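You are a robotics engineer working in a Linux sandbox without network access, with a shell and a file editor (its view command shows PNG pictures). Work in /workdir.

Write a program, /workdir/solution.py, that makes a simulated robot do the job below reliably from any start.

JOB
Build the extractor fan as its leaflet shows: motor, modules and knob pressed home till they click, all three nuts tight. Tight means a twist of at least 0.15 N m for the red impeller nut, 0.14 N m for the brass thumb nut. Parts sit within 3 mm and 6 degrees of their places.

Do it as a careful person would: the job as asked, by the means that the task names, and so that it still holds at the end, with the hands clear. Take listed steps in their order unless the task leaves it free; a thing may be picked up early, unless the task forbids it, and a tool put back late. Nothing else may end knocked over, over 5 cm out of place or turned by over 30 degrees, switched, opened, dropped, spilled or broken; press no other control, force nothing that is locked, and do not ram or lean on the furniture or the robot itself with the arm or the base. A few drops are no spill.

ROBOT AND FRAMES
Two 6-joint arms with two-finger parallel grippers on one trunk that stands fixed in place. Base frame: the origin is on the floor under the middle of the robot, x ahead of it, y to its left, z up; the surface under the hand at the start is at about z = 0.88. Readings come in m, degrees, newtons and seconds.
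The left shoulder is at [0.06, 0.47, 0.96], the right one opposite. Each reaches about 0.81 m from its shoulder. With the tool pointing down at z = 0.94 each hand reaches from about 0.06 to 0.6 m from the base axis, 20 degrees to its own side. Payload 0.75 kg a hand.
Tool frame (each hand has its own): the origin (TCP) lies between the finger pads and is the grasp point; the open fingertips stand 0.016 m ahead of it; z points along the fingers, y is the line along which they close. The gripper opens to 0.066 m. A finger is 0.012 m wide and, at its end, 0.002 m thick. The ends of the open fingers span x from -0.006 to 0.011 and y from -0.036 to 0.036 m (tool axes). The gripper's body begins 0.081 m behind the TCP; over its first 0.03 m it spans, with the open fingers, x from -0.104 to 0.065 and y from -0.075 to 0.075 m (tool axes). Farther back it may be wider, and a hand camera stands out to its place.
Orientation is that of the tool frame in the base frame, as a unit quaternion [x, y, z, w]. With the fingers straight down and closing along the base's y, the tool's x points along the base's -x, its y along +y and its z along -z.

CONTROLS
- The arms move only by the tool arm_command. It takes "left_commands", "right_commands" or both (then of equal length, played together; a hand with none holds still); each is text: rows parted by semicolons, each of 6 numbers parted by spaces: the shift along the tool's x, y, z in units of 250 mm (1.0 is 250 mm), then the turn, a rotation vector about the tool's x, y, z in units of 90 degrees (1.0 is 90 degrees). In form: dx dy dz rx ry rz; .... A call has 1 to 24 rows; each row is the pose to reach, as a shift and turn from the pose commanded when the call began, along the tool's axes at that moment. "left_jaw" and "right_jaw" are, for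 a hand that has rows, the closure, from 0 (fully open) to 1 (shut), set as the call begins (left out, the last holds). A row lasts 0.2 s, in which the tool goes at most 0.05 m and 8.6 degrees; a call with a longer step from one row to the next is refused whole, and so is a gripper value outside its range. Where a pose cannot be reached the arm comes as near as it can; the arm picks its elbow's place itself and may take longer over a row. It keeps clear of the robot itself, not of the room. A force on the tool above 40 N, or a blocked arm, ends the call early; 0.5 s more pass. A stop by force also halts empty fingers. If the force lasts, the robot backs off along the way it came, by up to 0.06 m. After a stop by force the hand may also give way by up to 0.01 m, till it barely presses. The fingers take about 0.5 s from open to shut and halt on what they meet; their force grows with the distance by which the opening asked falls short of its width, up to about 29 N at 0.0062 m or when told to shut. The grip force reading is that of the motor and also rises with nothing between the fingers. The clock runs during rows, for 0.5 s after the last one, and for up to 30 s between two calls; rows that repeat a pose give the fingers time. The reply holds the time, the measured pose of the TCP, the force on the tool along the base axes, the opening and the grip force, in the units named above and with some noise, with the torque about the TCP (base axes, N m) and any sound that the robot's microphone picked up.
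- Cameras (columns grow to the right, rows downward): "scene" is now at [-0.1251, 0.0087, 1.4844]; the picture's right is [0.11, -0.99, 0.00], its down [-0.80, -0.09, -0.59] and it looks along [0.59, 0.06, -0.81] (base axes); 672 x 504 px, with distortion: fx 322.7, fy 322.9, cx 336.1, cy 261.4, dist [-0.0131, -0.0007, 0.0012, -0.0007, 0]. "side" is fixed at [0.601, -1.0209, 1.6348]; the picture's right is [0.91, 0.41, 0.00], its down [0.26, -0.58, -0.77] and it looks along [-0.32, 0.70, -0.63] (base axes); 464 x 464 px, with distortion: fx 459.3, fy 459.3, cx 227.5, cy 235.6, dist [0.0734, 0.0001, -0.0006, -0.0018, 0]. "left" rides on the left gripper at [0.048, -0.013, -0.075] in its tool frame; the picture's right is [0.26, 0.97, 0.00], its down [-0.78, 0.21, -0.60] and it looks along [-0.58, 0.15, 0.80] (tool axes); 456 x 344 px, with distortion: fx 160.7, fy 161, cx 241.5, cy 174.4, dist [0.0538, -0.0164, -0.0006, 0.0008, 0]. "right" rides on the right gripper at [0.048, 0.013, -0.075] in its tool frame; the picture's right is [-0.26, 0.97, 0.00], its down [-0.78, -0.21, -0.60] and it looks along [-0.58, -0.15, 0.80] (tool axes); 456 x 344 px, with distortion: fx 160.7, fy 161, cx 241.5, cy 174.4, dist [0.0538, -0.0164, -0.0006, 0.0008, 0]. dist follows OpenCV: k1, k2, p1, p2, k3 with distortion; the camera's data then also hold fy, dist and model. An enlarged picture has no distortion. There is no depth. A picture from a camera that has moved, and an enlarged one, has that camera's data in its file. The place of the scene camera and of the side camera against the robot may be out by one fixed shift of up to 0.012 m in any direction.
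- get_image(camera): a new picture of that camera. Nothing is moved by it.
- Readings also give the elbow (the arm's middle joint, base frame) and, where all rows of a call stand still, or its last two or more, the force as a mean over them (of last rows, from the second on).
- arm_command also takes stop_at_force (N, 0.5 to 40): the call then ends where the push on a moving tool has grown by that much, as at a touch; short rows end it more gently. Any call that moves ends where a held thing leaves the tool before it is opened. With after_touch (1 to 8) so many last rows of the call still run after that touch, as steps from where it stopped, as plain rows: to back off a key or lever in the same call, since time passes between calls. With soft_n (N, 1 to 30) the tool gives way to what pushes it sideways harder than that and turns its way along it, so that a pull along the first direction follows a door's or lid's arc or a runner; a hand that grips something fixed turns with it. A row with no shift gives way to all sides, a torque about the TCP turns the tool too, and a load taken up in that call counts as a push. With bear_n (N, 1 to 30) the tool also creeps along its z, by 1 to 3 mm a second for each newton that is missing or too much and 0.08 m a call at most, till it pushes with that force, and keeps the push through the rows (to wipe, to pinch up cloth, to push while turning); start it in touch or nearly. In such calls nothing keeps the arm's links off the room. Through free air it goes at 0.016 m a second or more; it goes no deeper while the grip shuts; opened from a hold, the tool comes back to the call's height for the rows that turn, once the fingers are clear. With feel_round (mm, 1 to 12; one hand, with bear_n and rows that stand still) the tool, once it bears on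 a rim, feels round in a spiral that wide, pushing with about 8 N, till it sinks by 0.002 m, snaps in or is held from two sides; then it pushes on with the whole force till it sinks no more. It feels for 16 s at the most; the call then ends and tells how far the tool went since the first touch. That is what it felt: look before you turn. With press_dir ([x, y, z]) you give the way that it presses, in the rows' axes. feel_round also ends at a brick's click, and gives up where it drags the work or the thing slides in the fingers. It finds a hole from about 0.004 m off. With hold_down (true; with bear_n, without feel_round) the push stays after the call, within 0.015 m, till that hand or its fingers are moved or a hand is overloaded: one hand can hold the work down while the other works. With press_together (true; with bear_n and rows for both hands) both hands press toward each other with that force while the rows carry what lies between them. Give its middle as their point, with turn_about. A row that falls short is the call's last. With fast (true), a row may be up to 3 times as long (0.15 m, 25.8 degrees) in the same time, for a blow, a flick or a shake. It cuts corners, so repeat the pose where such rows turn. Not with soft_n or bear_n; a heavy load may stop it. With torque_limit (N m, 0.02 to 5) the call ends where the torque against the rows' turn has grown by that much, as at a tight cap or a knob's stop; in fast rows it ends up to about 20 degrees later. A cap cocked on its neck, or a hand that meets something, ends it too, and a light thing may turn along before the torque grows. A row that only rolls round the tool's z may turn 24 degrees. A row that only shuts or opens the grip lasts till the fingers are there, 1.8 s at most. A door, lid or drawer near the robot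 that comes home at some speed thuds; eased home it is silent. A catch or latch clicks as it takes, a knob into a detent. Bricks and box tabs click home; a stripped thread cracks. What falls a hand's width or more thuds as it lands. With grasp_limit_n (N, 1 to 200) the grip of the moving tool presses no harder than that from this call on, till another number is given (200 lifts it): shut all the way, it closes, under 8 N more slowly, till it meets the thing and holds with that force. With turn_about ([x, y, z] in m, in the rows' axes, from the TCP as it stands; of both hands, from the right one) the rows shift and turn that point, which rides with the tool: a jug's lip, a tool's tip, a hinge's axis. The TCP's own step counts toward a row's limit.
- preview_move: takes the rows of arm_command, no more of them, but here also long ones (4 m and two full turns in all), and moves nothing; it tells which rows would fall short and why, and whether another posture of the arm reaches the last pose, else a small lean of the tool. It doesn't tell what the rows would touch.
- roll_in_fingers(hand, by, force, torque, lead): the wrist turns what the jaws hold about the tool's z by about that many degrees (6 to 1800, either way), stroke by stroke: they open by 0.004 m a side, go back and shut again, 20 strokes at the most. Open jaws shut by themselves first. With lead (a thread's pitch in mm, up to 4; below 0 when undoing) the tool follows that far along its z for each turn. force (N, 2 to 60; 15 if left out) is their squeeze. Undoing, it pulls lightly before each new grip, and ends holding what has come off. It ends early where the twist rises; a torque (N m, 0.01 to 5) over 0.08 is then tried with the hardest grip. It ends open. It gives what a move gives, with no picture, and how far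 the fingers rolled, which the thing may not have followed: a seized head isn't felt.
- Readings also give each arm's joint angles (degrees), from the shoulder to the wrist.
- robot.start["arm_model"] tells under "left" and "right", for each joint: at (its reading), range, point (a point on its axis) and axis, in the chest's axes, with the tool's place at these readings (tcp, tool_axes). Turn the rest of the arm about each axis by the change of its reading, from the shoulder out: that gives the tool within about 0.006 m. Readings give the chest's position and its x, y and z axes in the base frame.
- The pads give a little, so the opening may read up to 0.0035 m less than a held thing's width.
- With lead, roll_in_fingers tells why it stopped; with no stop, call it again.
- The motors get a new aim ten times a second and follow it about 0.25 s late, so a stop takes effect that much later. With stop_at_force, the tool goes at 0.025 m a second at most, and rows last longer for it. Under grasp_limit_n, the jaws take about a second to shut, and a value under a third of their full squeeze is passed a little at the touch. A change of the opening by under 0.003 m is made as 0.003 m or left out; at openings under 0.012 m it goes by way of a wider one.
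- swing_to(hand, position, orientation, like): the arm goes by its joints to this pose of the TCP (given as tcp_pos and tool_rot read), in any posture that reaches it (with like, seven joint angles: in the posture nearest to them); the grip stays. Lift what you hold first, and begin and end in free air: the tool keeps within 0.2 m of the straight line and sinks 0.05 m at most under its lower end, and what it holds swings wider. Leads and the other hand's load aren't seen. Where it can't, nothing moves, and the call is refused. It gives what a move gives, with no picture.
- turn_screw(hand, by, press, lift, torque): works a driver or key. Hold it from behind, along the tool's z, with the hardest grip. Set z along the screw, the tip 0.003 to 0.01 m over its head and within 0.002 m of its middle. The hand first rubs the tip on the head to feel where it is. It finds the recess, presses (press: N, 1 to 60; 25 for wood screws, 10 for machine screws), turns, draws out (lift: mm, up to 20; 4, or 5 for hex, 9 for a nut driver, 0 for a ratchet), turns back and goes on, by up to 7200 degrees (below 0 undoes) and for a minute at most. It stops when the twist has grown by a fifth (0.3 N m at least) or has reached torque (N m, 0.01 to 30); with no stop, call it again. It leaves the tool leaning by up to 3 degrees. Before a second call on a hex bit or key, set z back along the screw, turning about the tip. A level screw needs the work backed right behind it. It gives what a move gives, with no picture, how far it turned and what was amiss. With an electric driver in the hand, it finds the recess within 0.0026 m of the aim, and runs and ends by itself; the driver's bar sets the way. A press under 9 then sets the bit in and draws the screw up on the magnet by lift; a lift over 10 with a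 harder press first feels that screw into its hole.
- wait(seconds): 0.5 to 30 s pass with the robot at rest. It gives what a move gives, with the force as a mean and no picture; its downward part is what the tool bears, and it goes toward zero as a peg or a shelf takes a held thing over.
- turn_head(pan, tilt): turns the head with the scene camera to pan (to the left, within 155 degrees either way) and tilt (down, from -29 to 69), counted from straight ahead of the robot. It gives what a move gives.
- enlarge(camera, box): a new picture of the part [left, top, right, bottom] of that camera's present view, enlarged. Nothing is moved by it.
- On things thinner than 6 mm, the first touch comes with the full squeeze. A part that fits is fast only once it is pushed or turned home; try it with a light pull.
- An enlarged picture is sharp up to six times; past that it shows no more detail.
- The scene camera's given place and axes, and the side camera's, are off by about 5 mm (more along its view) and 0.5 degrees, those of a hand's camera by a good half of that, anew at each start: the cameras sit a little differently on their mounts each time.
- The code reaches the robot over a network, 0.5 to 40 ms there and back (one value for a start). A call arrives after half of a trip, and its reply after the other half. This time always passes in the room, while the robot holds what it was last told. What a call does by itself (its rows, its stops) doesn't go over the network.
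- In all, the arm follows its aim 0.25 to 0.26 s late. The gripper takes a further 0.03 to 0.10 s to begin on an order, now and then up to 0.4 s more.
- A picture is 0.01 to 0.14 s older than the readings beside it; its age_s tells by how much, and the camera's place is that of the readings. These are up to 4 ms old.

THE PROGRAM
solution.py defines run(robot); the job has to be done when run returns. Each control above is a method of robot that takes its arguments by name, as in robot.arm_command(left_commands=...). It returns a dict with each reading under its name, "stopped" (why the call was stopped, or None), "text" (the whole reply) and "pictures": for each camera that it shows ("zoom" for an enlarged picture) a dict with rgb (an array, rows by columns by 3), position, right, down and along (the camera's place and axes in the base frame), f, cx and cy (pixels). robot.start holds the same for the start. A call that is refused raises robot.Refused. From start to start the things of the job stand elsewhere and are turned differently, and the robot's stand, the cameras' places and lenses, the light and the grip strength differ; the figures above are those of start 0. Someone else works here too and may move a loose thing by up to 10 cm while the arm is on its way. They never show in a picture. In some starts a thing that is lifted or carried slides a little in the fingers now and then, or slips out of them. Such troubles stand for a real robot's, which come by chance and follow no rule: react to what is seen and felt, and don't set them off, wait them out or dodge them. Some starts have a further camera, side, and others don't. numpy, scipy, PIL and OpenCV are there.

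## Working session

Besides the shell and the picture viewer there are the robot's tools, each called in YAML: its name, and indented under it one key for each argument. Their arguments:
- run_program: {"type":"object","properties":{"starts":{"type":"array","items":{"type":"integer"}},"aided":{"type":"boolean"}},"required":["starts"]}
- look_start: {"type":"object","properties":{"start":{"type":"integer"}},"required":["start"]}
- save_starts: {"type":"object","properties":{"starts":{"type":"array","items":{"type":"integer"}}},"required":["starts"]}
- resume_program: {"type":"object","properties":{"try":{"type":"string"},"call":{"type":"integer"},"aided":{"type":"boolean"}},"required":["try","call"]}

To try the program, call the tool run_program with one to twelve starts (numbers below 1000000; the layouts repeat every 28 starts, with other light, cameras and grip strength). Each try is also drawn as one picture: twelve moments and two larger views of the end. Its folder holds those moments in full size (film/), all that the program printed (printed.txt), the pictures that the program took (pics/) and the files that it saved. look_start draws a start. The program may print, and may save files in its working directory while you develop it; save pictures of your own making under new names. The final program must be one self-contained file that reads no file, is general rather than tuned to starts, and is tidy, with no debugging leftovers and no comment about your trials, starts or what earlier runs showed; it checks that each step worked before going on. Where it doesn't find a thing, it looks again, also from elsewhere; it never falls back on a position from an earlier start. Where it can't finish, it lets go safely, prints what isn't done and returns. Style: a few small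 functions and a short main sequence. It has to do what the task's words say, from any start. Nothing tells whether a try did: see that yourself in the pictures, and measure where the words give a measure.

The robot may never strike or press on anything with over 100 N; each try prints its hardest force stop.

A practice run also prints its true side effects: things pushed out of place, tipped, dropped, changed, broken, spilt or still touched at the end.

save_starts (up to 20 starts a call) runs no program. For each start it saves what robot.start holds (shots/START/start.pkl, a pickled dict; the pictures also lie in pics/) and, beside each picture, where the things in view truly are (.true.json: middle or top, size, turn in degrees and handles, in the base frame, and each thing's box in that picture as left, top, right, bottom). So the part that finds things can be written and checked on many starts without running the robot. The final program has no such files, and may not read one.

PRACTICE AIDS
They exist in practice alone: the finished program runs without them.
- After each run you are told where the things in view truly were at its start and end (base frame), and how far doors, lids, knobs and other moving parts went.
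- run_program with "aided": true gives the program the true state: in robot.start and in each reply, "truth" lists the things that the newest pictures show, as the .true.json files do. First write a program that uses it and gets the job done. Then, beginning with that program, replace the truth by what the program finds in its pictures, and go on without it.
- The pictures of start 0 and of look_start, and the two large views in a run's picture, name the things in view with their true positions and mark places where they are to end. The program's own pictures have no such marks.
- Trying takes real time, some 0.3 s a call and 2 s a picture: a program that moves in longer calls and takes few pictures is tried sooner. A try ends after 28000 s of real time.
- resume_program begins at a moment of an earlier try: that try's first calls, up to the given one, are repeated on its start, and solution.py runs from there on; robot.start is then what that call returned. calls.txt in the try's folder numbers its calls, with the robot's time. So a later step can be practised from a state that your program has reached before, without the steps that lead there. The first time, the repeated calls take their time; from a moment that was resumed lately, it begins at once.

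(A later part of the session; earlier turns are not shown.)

```bash
cd /workdir && ls && ls src dev && wc -l src/*.py && ls runs | tail -20
```

```text
data
dev
mont.py
pics
runs
shots
solution.py
src
start0
dev:
__pycache__
b0.py
b1.py
brd.py
build.py
bundle.py
calls.py
det.sh
env.py
exp_first.py
fan.py
fric.py
gap.py
leaf.py
m1.py
m2.py
mkboards.py
mkck.py
mosaic.py
moves.py
noise.py
noise2.py
noise3.py
pics.py
rec.py
refs.py
replay.py
shim.py
simplan.py
sp.sh
strokes.py
sub.py
t_board.py
t_det.py
top.py
tr.py
tro.sh
two.sh
vis.py
whole.py

src:
a_geom.py
b_shape.py
c_parts.py
d_view.py
e_kin.py
f_arm.py
g_rig.py
h_room.py
i_plan.py
j_find.py
k_hands.py
l_nuts.py
m_job.py
    77 src/a_geom.py
   154 src/b_shape.py
   254 src/c_parts.py
   220 src/d_view.py
    68 src/e_kin.py
   161 src/f_arm.py
   111 src/g_rig.py
   149 src/h_room.py
   224 src/i_plan.py
   305 src/j_find.py
   252 src/k_hands.py
   114 src/l_nuts.py
   152 src/m_job.py
  2241 total
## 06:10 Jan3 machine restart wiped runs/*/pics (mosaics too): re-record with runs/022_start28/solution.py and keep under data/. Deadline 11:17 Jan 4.
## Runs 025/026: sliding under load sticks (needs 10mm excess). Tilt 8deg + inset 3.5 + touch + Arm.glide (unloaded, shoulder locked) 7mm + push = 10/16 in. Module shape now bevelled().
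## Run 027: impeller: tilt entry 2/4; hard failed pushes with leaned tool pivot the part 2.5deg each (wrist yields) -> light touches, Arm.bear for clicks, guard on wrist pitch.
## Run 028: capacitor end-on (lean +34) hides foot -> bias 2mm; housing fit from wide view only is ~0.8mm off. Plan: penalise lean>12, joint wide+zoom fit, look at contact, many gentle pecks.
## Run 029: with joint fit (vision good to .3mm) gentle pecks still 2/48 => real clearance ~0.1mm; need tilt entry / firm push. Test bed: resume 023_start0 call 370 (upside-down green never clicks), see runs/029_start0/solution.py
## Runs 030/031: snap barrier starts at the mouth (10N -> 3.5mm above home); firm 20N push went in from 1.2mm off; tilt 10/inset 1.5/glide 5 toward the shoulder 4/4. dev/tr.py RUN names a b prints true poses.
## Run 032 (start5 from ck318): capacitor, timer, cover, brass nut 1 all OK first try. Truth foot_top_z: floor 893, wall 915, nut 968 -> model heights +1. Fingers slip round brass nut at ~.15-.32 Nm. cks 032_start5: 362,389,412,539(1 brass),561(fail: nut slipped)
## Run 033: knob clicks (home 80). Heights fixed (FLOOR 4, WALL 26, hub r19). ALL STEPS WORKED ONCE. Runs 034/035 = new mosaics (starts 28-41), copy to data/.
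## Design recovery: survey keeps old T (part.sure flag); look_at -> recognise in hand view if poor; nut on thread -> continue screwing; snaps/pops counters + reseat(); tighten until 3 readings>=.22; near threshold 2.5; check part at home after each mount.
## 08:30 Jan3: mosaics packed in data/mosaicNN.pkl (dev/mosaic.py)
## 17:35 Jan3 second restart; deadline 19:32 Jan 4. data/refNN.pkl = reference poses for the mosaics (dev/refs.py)
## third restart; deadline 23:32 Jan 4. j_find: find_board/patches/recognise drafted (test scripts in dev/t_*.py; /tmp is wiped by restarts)
## 21:40 Jan3: detection works on mosaics (dev/det.sh); survey/seek/inspect/persist/run written, untested on robot
## run 037 fail = colour discount in housing (fixed). dev/replay.py RUN_START upto [ck] replays offline
## run 038 (aided 1,5,9,12): 5 and 12 complete (1200 s robot); 1: red nut vote flips; 9: closed housing lost after brass 2
## run 039 (aided 0,2,3,4,6,7,8,10): 7/8 built; start 2 fails at red nut (force stops, left arm r=.54)
## runs 040-043: popped motor re-latches only if hand touches motor or GRIPS the nut (lift 4mm, press); fingertip press on nut passes barrier w/o latch; press_on_top on motor itself OK. Friction force reading: elbow 40-50:38N, 50-60:34, 60-70:28 (false 40N stops pull latched parts out)
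## run 044 (aided 1,2,9,11,13,30,37,39): 7/8; 13: motor lost off counter
## lying motor/capacitor roll 8/3 mm at the first grip of the run -> secure parts near the edge first
## added secure(), bear(2) for red nut, dev leftovers removed from src (shim.Last)
## run 045 (unaided wrapper 14-20,69): 4/8 (14,18,19,69 ok); 15 impeller mounted but not recognised; 16,17 no plan for ring; 20 red nut far behind clutter (0.737,-0.195)
## 02:00 Jan4: find_board by rim contrast (16 was 5cm off), find_leaflet (edge -0.40..-0.46, tilt 30). dev/t_board.py, data/boards.pkl
## run 048 (unaided wrapper 21-27,44): 6/8; 22 brass nut in appliance gap (no plan), 25 knob at leaflet corner; leaflet nudged 1-2deg in 24,26,44? All 28 layouts now seen
045_start14
045_start15
045_start16
045_start17
045_start18
045_start19
045_start20
045_start69
046_start20
048_start21
048_start22
048_start23
048_start24
048_start25
048_start26
048_start27
048_start44
049_start20
049_start22
049_start25
```

```bash
cd /workdir && cat src/i_plan.py
```

```text
# ---------------------------------------------------------------- choosing grips, stopovers and the housing's place

STANDOFF = 0.035
BACK = shift(-STANDOFF * Z)


def posture_costs(arm, tools, rise=0.015):
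    """What speaks against these poses of the tool, as far as the arm goes."""
    cost = np.full(tools.shape[:-2], np.inf)
    level = (tools[..., 2, 2] < -0.5) & (abs(tools[..., 2, 1]) < 0.45)
    level &= norm(tools[..., :3, 3] - arm.chain.shoulder, axis=-1) < 0.76
    tools = tools[level]
    q = arm.chain.joints(tools)
    margin = np.minimum(q - Chain.LOW, Chain.HIGH - q).min(1)
    for T in (shift(rise * Z) @ tools, tools @ BACK):
        margin[margin > 0] = np.minimum(margin[margin > 0], arm.chain.margin(T[margin > 0]))
    cost[level] = (np.where(margin > 0, 1 + 3 * np.exp(-abs(margin) / 8), np.inf) + 3 * (1 + tools[:, 2, 2])
                   + 8 * tools[:, 2, 1] ** 2 + 0.2 * (q[:, 5] / 180) ** 2 + (np.maximum(62 - q[:, 2], 0) / 12) ** 2)
    return cost


def room_costs(terrain, tools, grip):
    """What speaks against these poses of the tool, as far as the things round it go."""
    cost = np.full(len(tools), np.inf)
    k = np.flatnonzero(terrain.admits(tools, grip.ajar, TIGHT))
    k = k[terrain.admits(tools[k] @ BACK, grip.ajar, TIGHT)]
    cost[k] = 5
    for gap, margin, price in ((grip.ajar, CLOSE, 1.7), (grip.opening, CLOSE, 1), (grip.opening, ROOMY, 0)):
        k = k[terrain.admits(tools[k], gap, margin)]
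        cost[k] = price
    return cost


def grip_costs(arm, part, grip, placements, terrain, rise=0.015):
    """For each placement of the part, what speaks against the best pose of the tool with this grip, and that pose."""
    tools = placements[:, None] @ part.spins @ grip.T
    cost = posture_costs(arm, tools, rise) + (grip.lean / 90) ** 2
    if len(placements) > 1:
        cost[cost.argsort(1).argsort(1) >= 3] = np.inf
    reached = np.isfinite(cost)
    if reached.any():
        cost[reached] += room_costs(terrain, tools[reached], grip)
    best = cost.argmin(1)
    return cost[range(len(best)), best], tools[range(len(best)), best]


def home_costs(rig, part, holds, housings):
    """For each hold and each pose of the housing, what speaks against putting the part home."""
    terrain = Terrain(rig, part)
    costs = np.full((len(holds), len(housings)), np.inf)
    for k, (arm, grip) in enumerate(holds):
        if abs(grip.lean) <= (0 if part.fixing == "thread" else 34):
            tools = part.home @ part.spins @ grip.T
            foot_hidden = grip.lean > 12 and grip.point[2] > 20 * MM and part.fixing == "click"
            room = room_costs(terrain, rig.housing.T @ tools, grip) + (grip.lean / 20) ** 2 + 8 * foot_hidden
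            tools, room = tools[np.isfinite(room)], room[np.isfinite(room)]
            posture = posture_costs(arm, housings[:, None] @ tools, part.depth + 8 * MM)
            costs[k] = (1 + (4 if part.fixing == "thread" else 2) * (posture - 1) + room).min(1, initial=np.inf)
    return costs


def may_roll_off(rig, part, T):
    """Whether a round part in that pose lies on its side, a short roll from the board's edge."""
    way = np.cross(Z, T[:3, 2]) * 0.65 * part.coarse[:, 0].max()
    track = apply(T, part.coarse.mean(0)) + np.outer([0, -1, 1], way)
    on_board = (abs(apply(inv(rig.board), track)[:, :2]) < [0.11, 0.38]).all(1)
    return part.round and abs(T[2, 2]) < 0.2 and on_board[0] and not on_board.all()


def stopovers(rig, part, terrain):
    """Free places on the board, with the part upright or on its side."""
    headings = range(0, 360, 30)
    turns = [rot(Z * a) for a in headings[:1 if part.round else None]]
    if part.T[2, 2] < 0.5:
        side = toward(90 * round(heading(part.unspun(part.T)[2]) / 90))
        turns += [rot(Z * a) @ rot(swing(side, Z)) for a in headings]
    spots = apply(rig.board, np.array([[x, y, 0] for x in np.arange(-4, 5) * 0.021 for y in np.arange(-17, 18) * 0.021]))
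    places = np.array([shift(spot) @ T for T in (part.resting(turn, 0 * Z) for turn in turns) for spot in spots])
    places = places[terrain.lack(places, part.coarse, WIDE) < (Terrain.MARGINS[WIDE][1] + 1) * MM]
    upright = places[:, 2, 2] > 0.5
    random = np.random.default_rng(0)
    places = np.vstack([random.permutation(places[upright])[:300], random.permutation(places[~upright])[:60]])
    return places[[not may_roll_off(rig, part, T) for T in places]]


def holds_now(rig, part, terrain):
    """Each arm with each grip, what speaks against taking the part so, and the pose of the tool."""
    holds = [(arm, grip) for arm in rig.arms for grip in part.grips]
    here = [grip_costs(arm, part, grip, part.unspun(part.T)[None], terrain) for arm, grip in holds]
    return holds, np.array([cost[0] for cost, _ in here]), [tools[0] for _, tools in here]


def plan(rig, part):
    """The first move of the cheapest way to bring a part home, if any: arm, grip, the tool's pose, and a stopover or None."""
    terrain = Terrain(rig, part)
    holds, first, tools = holds_now(rig, part, terrain)
    last = home_costs(rig, part, holds, rig.housing.T[None])[:, 0]
    if not np.isfinite(first.min() + last.min()):
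        return None
    onward = last
    if (first + last).min() > first.min() + last.min() + 4:
        places = stopovers(rig, part, terrain)
        table = np.full((len(holds), len(places)), np.inf)
        for k, (arm, grip) in enumerate(holds):
            if first[k] < first.min() + 2.5 or last[k] < last.min() + 3 or 30 < abs(grip.lean) < (60 if part.T[2, 2] < 0.5 else 36):
                table[k] = grip_costs(arm, part, grip, places, terrain)[0]
        for _ in range(3):
            via = table + (table + onward[:, None]).min(0) + 2 * norm(places[:, :2, 3] - part.T[:2, 3], axis=1) + 2
            onward = np.minimum(last, via.min(1, initial=np.inf))
    k = (first + onward).argmin()
    if not np.isfinite(first[k] + onward[k]):
        return None
    return *holds[k], tools[k], places[via[k].argmin()] if onward[k] < last[k] else None


def plan_move(rig, part, point, least):
    """Arm, part, grip, the tool's pose and a free place for moving a part at least so far from a point, or None."""
    terrain = Terrain(rig, part)
    holds, first, tools = holds_now(rig, part, terrain)
    places = stopovers(rig, part, terrain)
    apart = norm(places[:, :2, 3] - point[:2], axis=1)
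    cheap = np.argsort(first)[:30]
    total = np.array([first[k] + grip_costs(holds[k][0], part, holds[k][1], places, terrain)[0] for k in cheap])
    total += np.where(apart > least, 5 * apart, np.inf) + 4 * (places[:, 2, 2] < 0.5)
    if not np.isfinite(total.min(initial=np.inf)):
        return None
    k, place = np.unravel_index(total.argmin(), total.shape)
    arm, grip = holds[cheap[k]]
    return arm, part, grip, tools[cheap[k]], places[place]


def plan_aside(rig, part):
    """A move that takes away the loose neighbour which keeps the fingers from a part, or None."""
    def best_grip(*left_out):
        return holds_now(rig, part, Terrain(rig, part, *left_out))[1].min()

    now = best_grip()
    for other in rig.parts:
        if now < 7 or other is part or other.mounted or other.T is None:
            continue
        if norm(other.centre - part.centre) < other.radius + 0.12 and best_grip(other) < now - 4:
            move = plan_move(rig, other, part.centre, other.radius + 0.08)
            if move:
                return move
    return None


def plan_drag(rig, part):
    """Arm, part, the tool's turn and the way for drawing a part out of a nook where no grip fits round it, or None."""
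    terrain, at = Terrain(rig, part), apply(inv(rig.board), part.centre)
    way = rig.board[:3, :2] @ (at[:2].clip([-0.1, -0.3], [0.1, 0.3]) - at[:2])
    if not way.any() or np.isfinite(holds_now(rig, part, Terrain(rig, part, rig.housing, *rig.mounted))[1]).any():
        return None
    way = 0.048 * unit(way)
    tools = np.array([tip_on(part.summit, tool_turn(a, lean, a)) for a in range(0, 360, 3) for lean in range(-57, 58, 3)])
    cost = np.array([posture_costs(arm, tools) for arm in rig.arms])
    for poses in (tools, tools @ BACK, shift(way - 5 * MM * Z) @ tools):
        cost += np.where(terrain.admits(poses, 0, TIGHT), 2.0, np.inf)
        cost -= sum(terrain.admits(poses, 0, margin) for margin in (CLOSE, ROOMY))
    side, k = np.unravel_index(cost.argmin(), cost.shape)
    return (rig.arms[side], part, tools[k, :3, :3], way) if np.isfinite(cost[side, k]) else None


def slide_goals(rig):
    """Poses on the board to which the housing could slide, what speaks against each, and which parts are in its way."""
    steps = np.array([(x * 0.015, y * 0.02, a) for x in range(-5, 4) for y in range(-9, 10) for a in range(-60, 61, 20)])

    def after(steps):
        turns = Rotation.from_rotvec(np.outer(steps[:, 2], Z), degrees=True).as_matrix()
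        poses = np.tile(rig.housing.T, (len(steps), 1, 1))
        poses[:, :3, :3] = turns @ poses[:, :3, :3]
        poses[:, :2, 3] += steps[:, :2]
        return poses

    corners = np.array([[x, y, 0, 1] for x in (-0.08, 0.08) for y in (-0.055, 0.055)])
    corners = corners @ (inv(rig.board) @ after(steps)).transpose(0, 2, 1)
    steps = steps[(abs(corners[..., :2]) < [0.11, 0.29]).all((1, 2))]
    cost = 2.5 + 10 * norm(steps[:, :2], axis=1) + abs(steps[:, 2]) / 40
    ways = [inv(after(steps * share)).astype(np.float32) for share in np.linspace(0, 1, 7)]
    in_way = np.zeros((len(steps), len(rig.parts)), bool)
    for k, part in enumerate(rig.parts):
        if part.T is not None and not part.mounted:
            points = np.unique(np.round(apply(part.T, part.coarse)[:, :2] / 0.006), axis=0).astype(np.float32) * 0.006
            room = np.array([(abs(points @ B[:, :2, :2].transpose(0, 2, 1) + B[:, None, :2, 3]) - [0.09, 0.065]).max(2).min(1)
                             for B in ways])
            in_way[:, k] = room.min(0) < np.minimum(room[0] - MM, 0.005)
            crowding = 60 * np.maximum(np.minimum(room[0], 0.045) - room[-1].clip(min=0), 0)
            cost += np.where(in_way[:, k], 7 + 100 * part.radius, crowding)
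    return after(steps), cost, in_way


def taking_costs(rig, part, handover, *left_out):
    """Roughly, what speaks against getting a part into each hold, by way of a stopover or, at that price, the other hand."""
    holds, first, _ = holds_now(rig, part, Terrain(rig, part, *left_out))
    if part.mounted:
        return holds, np.zeros((len(holds), 1))
    for arm in rig.arms:
        own = np.array([hold[0] is arm for hold in holds])
        first[own] = np.minimum(first[own], first[own].min() + 4)
    return holds, np.minimum(first, first.min() + handover)[:, None]


def plan_slide(rig, part):
    """Arm, grip, goal and the parts in the way for sliding the housing, if that makes the part or its place easier to reach."""
    handover = 7 if part.mounted or plan(rig, part) else 60
    holds, first = taking_costs(rig, part, handover)
    staying = (first + home_costs(rig, part, holds, rig.housing.T[None])).min()
    if staying < 9:
        return None
    goals, cost, in_way = slide_goals(rig)
    apart = norm(goals[:, :2, 3] - part.centre[:2], axis=1) - norm(rig.housing.T[:2, 3] - part.centre[:2])
    first = np.where(apart > 0.05, taking_costs(rig, part, handover, rig.housing, *rig.mounted)[1], first)
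    cost += (first + home_costs(rig, part, holds, goals)).min(0)
    goals, in_way, cost = (each[cost < staying - 1] for each in (goals, in_way, cost))
    grips = np.array([grip.T for grip in rig.housing.grips])
    room = room_costs(Terrain(rig), rig.housing.T @ grips, rig.housing.grips[0])
    total = np.array([cost[:, None] + room + (posture_costs(arm, rig.housing.T @ grips)
                                              + posture_costs(arm, goals[:, None] @ grips)) / 2 for arm in rig.arms])
    if not total.min(initial=np.inf) < staying:
        return None
    side, goal, grip = np.unravel_index(total.argmin(), total.shape)
    return rig.arms[side], rig.housing.grips[grip], goals[goal], list(compress(rig.parts, in_way[goal]))
```

```bash
cd /workdir && cat src/k_hands.py
```

```text
# ---------------------------------------------------------------- picking and placing

def look_at(arm, part):
    """Refines the pose of a part in front of the hand's camera, unless another one hides it."""
    rig, others = arm.rig, arm.rig.others(part)
    if arm.blank().shows(apply(part.T, part.coarse), others).mean() < 0.35:
        return
    view = arm.view(part.centre + (part.corners - part.centre) * (1 + 0.008 / part.radius))
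    fit = register([view], part.shape, part.T, leeway(3, np.array([3, 3, 1.5])), others=others)
    if fit.score < 0.36 or colour_match(rig, view, part, fit.T, others) < 0.015:
        raise Trouble(f"the {part.name} is not where it was")
    part.T = fit.T
    if check_ends(view, part, others):
        raise Trouble(f"the {part.name} lies the other way round")


def look_in_hand(arm):
    """Refines the pose of the held part in the fingers. Gives the view."""
    part = arm.held
    others = arm.rig.others(part)
    view = arm.view(part.centre + (part.corners - part.centre) * (1 + 0.006 / part.radius))
    pads = apply(view.tool, Grip.DEPTH * MM * Z)
    snug, loose = (register([view], part.shape, view.tool @ arm.load, leeway(*np.array(spread), view.tool), pads, others)
                   for spread in (([0.3, 0.6, 0.3], [1, 0.7, 0.7]), ([3, 7, 3], [2.5, 1, 3])))
    fit = loose if loose.score > snug.score + 0.04 else snug
    if fit.score < 0.35:
        raise Trouble(f"the {part.name} is not in the fingers as it was")
    arm.grip = arm.grip.at(inv(fit.T) @ view.tool)
    return view


def look_at_housing(arm, *closer):
    """The pose of the housing as the hand's camera sees it."""
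    housing = arm.rig.sight_housing([arm.view(arm.rig.housing.corners), *closer], arm)
    if housing is None:
        raise Trouble("the housing is not where it was")
    return housing


def take_hold(arm, part, grip, tool):
    """Goes to a part, looks at it from near by and grips it."""
    rig, planned = arm.rig, tool @ inv(grip.T)
    park(rig, arm)
    terrain = Terrain(rig) if part is rig.housing else Terrain(rig, part)
    roomy = terrain.admits(np.array([tool, tool @ BACK]), grip.opening, CLOSE).all()
    travel(arm, tool @ BACK, gap=grip.opening if roomy else grip.ajar)
    for back in (14 * MM, 0):
        if part is not rig.housing:
            look_at(arm, part)
        tool = part.aligned(look_at_housing(arm) if part is rig.housing else part.T, planned) @ grip.T
        arm.settle(tool @ shift(-back * Z), -6 * MM * tool[:3, 2], 6 if back else 1.6)
    arm.stay(5, 0, grasp_limit_n=200)
    if abs(arm.gap - grip.width) > 4.5 * MM or arm.gap < grip.width / 4:
        raise Trouble(f"the fingers missed the {part.name}")


def pick(arm, part, grip, tool):
    take_hold(arm, part, grip, tool)
    before = part.T if part.name == "impeller" else part.aligned(part.T, tool @ inv(grip.T))
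    arm.held, arm.grip, arm.taken_from = part, grip.at(inv(before) @ arm.T), before
    arm.line(shift(15 * MM * Z) @ arm.T)
    arm.line(arm.chain.reaching(shift(20 * MM * Z) @ arm.T), 0.6)
    look_in_hand(arm)


def tool_for(arm, T, rise=0.015):
    """The best pose of the tool that puts the held part at T."""
    part, now = arm.held, arm.T @ arm.load
    if norm((now - T)[:2, 3]) < 8 * MM and angle(now[:3, 2], T[:3, 2]) < 20:
        return part.aligned(T, now) @ arm.grip.T
    terrain = Terrain(arm.rig)
    for allowance in (0, 2 * MM, 5 * MM):
        cost, tools = grip_costs(arm, part, arm.grip, shift(allowance * Z) @ T[None], terrain, rise - allowance)
        if np.isfinite(cost[0]):
            return part.aligned(T, tools[0] @ arm.load) @ arm.grip.T
    raise Trouble(f"there is no room to put the {part.name} down")


def release(arm, grip):
    """Opens the fingers and draws them back."""
    arm.line(arm.T)
    if arm.held:
        arm.held.T, arm.held = arm.T @ arm.load, None
    arm.stay(3, grip.ajar)
    arm.line(arm.T @ BACK)


def set_down(arm, T):
    part, tool = arm.held, tool_for(arm, T)
    travel(arm, shift(15 * MM * Z) @ tool)
    with suppress(Trouble):
        look_in_hand(arm)
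    tool = part.aligned(T, tool @ arm.load) @ arm.grip.T
    arm.line(shift(4 * MM * Z) @ tool)
    arm.line(shift(-2 * MM * Z) @ tool, 0.1)
    release(arm, arm.grip)
    look_at(arm, part)


def drag(arm, part, turn, way):
    """Draws a part over the counter with the shut fingertips on its top."""
    park(arm.rig, arm)
    travel(arm, tip_on(part.summit, turn) @ BACK, gap=0)
    look_at(arm, part)
    tool = tip_on(part.summit - 3 * MM * unit(way), turn)
    arm.settle(shift(5 * MM * Z) @ tool, 5 * MM * Z, 2)
    arm.line(shift(-5 * MM * Z) @ tool, 0.1)
    arm.line(shift(way - 5 * MM * Z) @ tool, 0.1)
    arm.line(shift(way + 10 * MM * Z) @ tool)
    part.T = shift(way) @ part.T


def slide(arm, grip, goal):
    """Slides the housing over the board."""
    rig = arm.rig
    start = rig.housing.T
    take_hold(arm, rig.housing, grip, start @ grip.T)
    start = rig.housing.T
    hold = inv(start) @ arm.T
    arm.follow([arm.chain.joints(between(start, goal, share) @ hold) for share in np.linspace(0, 1, 30)], 0.25)
    reached = arm.T @ inv(hold)
    rig.move_housing(pose(rot(Z * heading(reached[:3, 0])), [*reached[:2, 3], BOARD]))
    rig.doubt_housing(4, 5)
    release(arm, grip)
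    look_at_housing(arm)


# ---------------------------------------------------------------- fitting parts

def place_seen(arm):
    """The place of the held part in the housing, as the arm reckons."""
    rig, part = arm.rig, arm.held
    close = look_in_hand(arm)
    if part.name != "cover":
        return look_at_housing(arm, close) @ part.home
    held = arm.T @ arm.load
    view = rig.view(np.vstack([rig.housing.corners, apply(held, part.shape.corners)]))
    view.screens = [(finger_shape(arm.gap), arm.T)]
    housing = rig.sight_housing([view], least=0.35)
    fit = register([view], part.shape, held, leeway(np.array([0.3, 0.3, 1]), np.array([2, 2, 0.5])))
    if housing is None or fit.score < 0.35:
        raise Trouble("the head's camera does not show the cover over the housing")
    return held @ inv(fit.T) @ housing @ part.home


def hover(arm):
    """Brings the held part to just above its place. Gives the tool's pose with the part home."""
    rig, part = arm.rig, arm.held
    tool = tool_for(arm, rig.housing.T @ part.home, part.depth + 8 * MM)
    if norm((arm.T @ arm.load - tool @ arm.load)[:2, 3]) > 10 * MM:
        travel(arm, arm.chain.reaching(shift((part.depth + 22 * MM) * Z) @ tool))
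    for above, within in ((12 * MM, 3), (5 * MM, 1.3)):
        tool = part.aligned(place_seen(arm), tool @ arm.load) @ arm.grip.T
        if arm.chain.margin(tool) < -5:
            raise Trouble(f"the {part.name} does not reach its place in this grip")
        arm.settle(shift((part.depth + above) * Z) @ tool, 6 * MM * Z, within, arm.load[:3, 3], 0.3)
    return tool


def height_above(arm, tool):
    """How far the held part is above where it would be with the tool in that pose."""
    return (arm.T @ arm.load - tool @ arm.load)[2, 3]


def dip_in(arm, tool, attempt):
    """Tilts the held part so that an edge catches at the mouth of its place, and glides it up to that catch."""
    part = arm.held
    tilt = -10 if part.name in ("impeller", "knob") else 10
    mouth = shift(part.depth * Z) @ tool @ arm.load
    ways = np.array([mouth[:3, :3] @ toward(corner) for corner in (55, 125, 235, 305)])
    tools = np.array([shift(-1.5 * MM * way) @ turn_about(mouth[:3, 3], tilt * np.cross(Z, way)) @ mouth @ arm.grip.T
                      for way in ways])
    outward = ways @ unit(mouth[:3, 3] - arm.chain.shoulder)
    cost = posture_costs(arm, tools, 5 * MM) + room_costs(Terrain(arm.rig), tools, arm.grip) + 3 * outward
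    if not np.isfinite(cost).any():
        return tool
    k = np.argsort(cost)[attempt % np.isfinite(cost).sum()]
    arm.settle(shift(5 * MM * Z) @ tools[k], 5 * MM * Z, 0.9, arm.load[:3, 3], 0.2)
    arm.line(shift(-1.5 * MM * Z) @ tools[k], 0.06)
    arm.glide((arm.T @ arm.load)[:3, 3], 5 * MM * ways[k])
    arm.line(shift((1.5 * ways[k] - 5 * Z) * MM) @ arm.T, 0.05)
    return shift([*(arm.T @ arm.load - mouth)[:2, 3], 0]) @ shift(ways[k] * MM) @ tool


def press(arm, clicks, forces=(11, 16, 20, 23, 26, 30)):
    """Leans down harder and harder till so many clicks have been heard."""
    for force in forces:
        if arm.rig.clicks < clicks:
            arm.bear(force)


def enter(arm, clicks):
    """Gets the held part into the mouth of its place. Gives the tool's pose with the part home."""
    rig, part = arm.rig, arm.held
    for attempt in range(12):
        tool = hover(arm)
        if attempt % 2 and part.radius < 0.06:
            tool = dip_in(arm, tool, attempt // 2)
        arm.line(shift((part.depth - 3.5 * MM) * Z) @ tool, 0.07)
        rig.doubt_housing(1.5, 3)
        if part.fixing:
            press(arm, clicks, (11, 16, 20))
            if rig.clicks >= clicks or height_above(arm, place_seen(arm) @ arm.grip.T) < part.depth - 3 * MM:
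                return tool
        elif height_above(arm, tool) < part.depth - 0.7 * MM:
            arm.line(shift((part.depth - 7 * MM) * Z) @ tool, 0.07)
            if height_above(arm, tool) < part.depth - 3 * MM:
                return tool
        arm.line(shift(12 * MM * Z) @ arm.T)
    raise Trouble(f"the {part.name} does not go in")


def approach(rig, part, grips):
    """Brings a hand up to a part that sits in the housing, ready for the best of some grips. Gives its arm."""
    terrain = Terrain(rig, part)
    ways = [(*grip_costs(arm, part, grip, part.T[None], terrain), arm, grip) for arm in rig.arms for grip in grips]
    cost, tools, arm, grip = min(ways, key=lambda way: way[0][0])
    if not np.isfinite(cost[0]):
        raise Trouble(f"the {part.name} is out of reach")
    park(rig, arm)
    travel(arm, tools[0] @ BACK, gap=grip.ajar)
    return arm


def press_on_top(arm, part, clicks):
    """Pushes a part down with the fingertips, which stand above it."""
    top = part.top + max(part.T[2, 3] - (arm.rig.housing.T @ part.home)[2, 3], 0)
    tool = tip_on(apply(look_at_housing(arm) @ part.home, top * Z), arm.T[:3, :3])
    arm.line(shift(14 * MM * Z) @ tool)
    arm.stay(4, part.straddle)
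    arm.settle(shift(5 * MM * Z) @ tool, 5 * MM * Z, 1.5)
    arm.line(shift(-2 * MM * Z) @ tool, 0.1)
    press(arm, clicks)
    arm.line(shift(16 * MM * Z) @ tool)


def insert(arm):
    """Lowers the held part into its place, and presses it till it clicks if it is one that does."""
    rig, part = arm.rig, arm.held
    clicks = rig.clicks_due + (part.fixing == "click")
    tool = enter(arm, clicks)
    if part.fixing:
        press(arm, clicks)
    else:
        arm.line(shift(-MM * Z) @ tool, 0.08)
        arm.bear(5)
    release(arm, arm.grip)
    for _ in range(2):
        if part.fixing and rig.clicks < clicks:
            press_on_top(arm, part, clicks)
```

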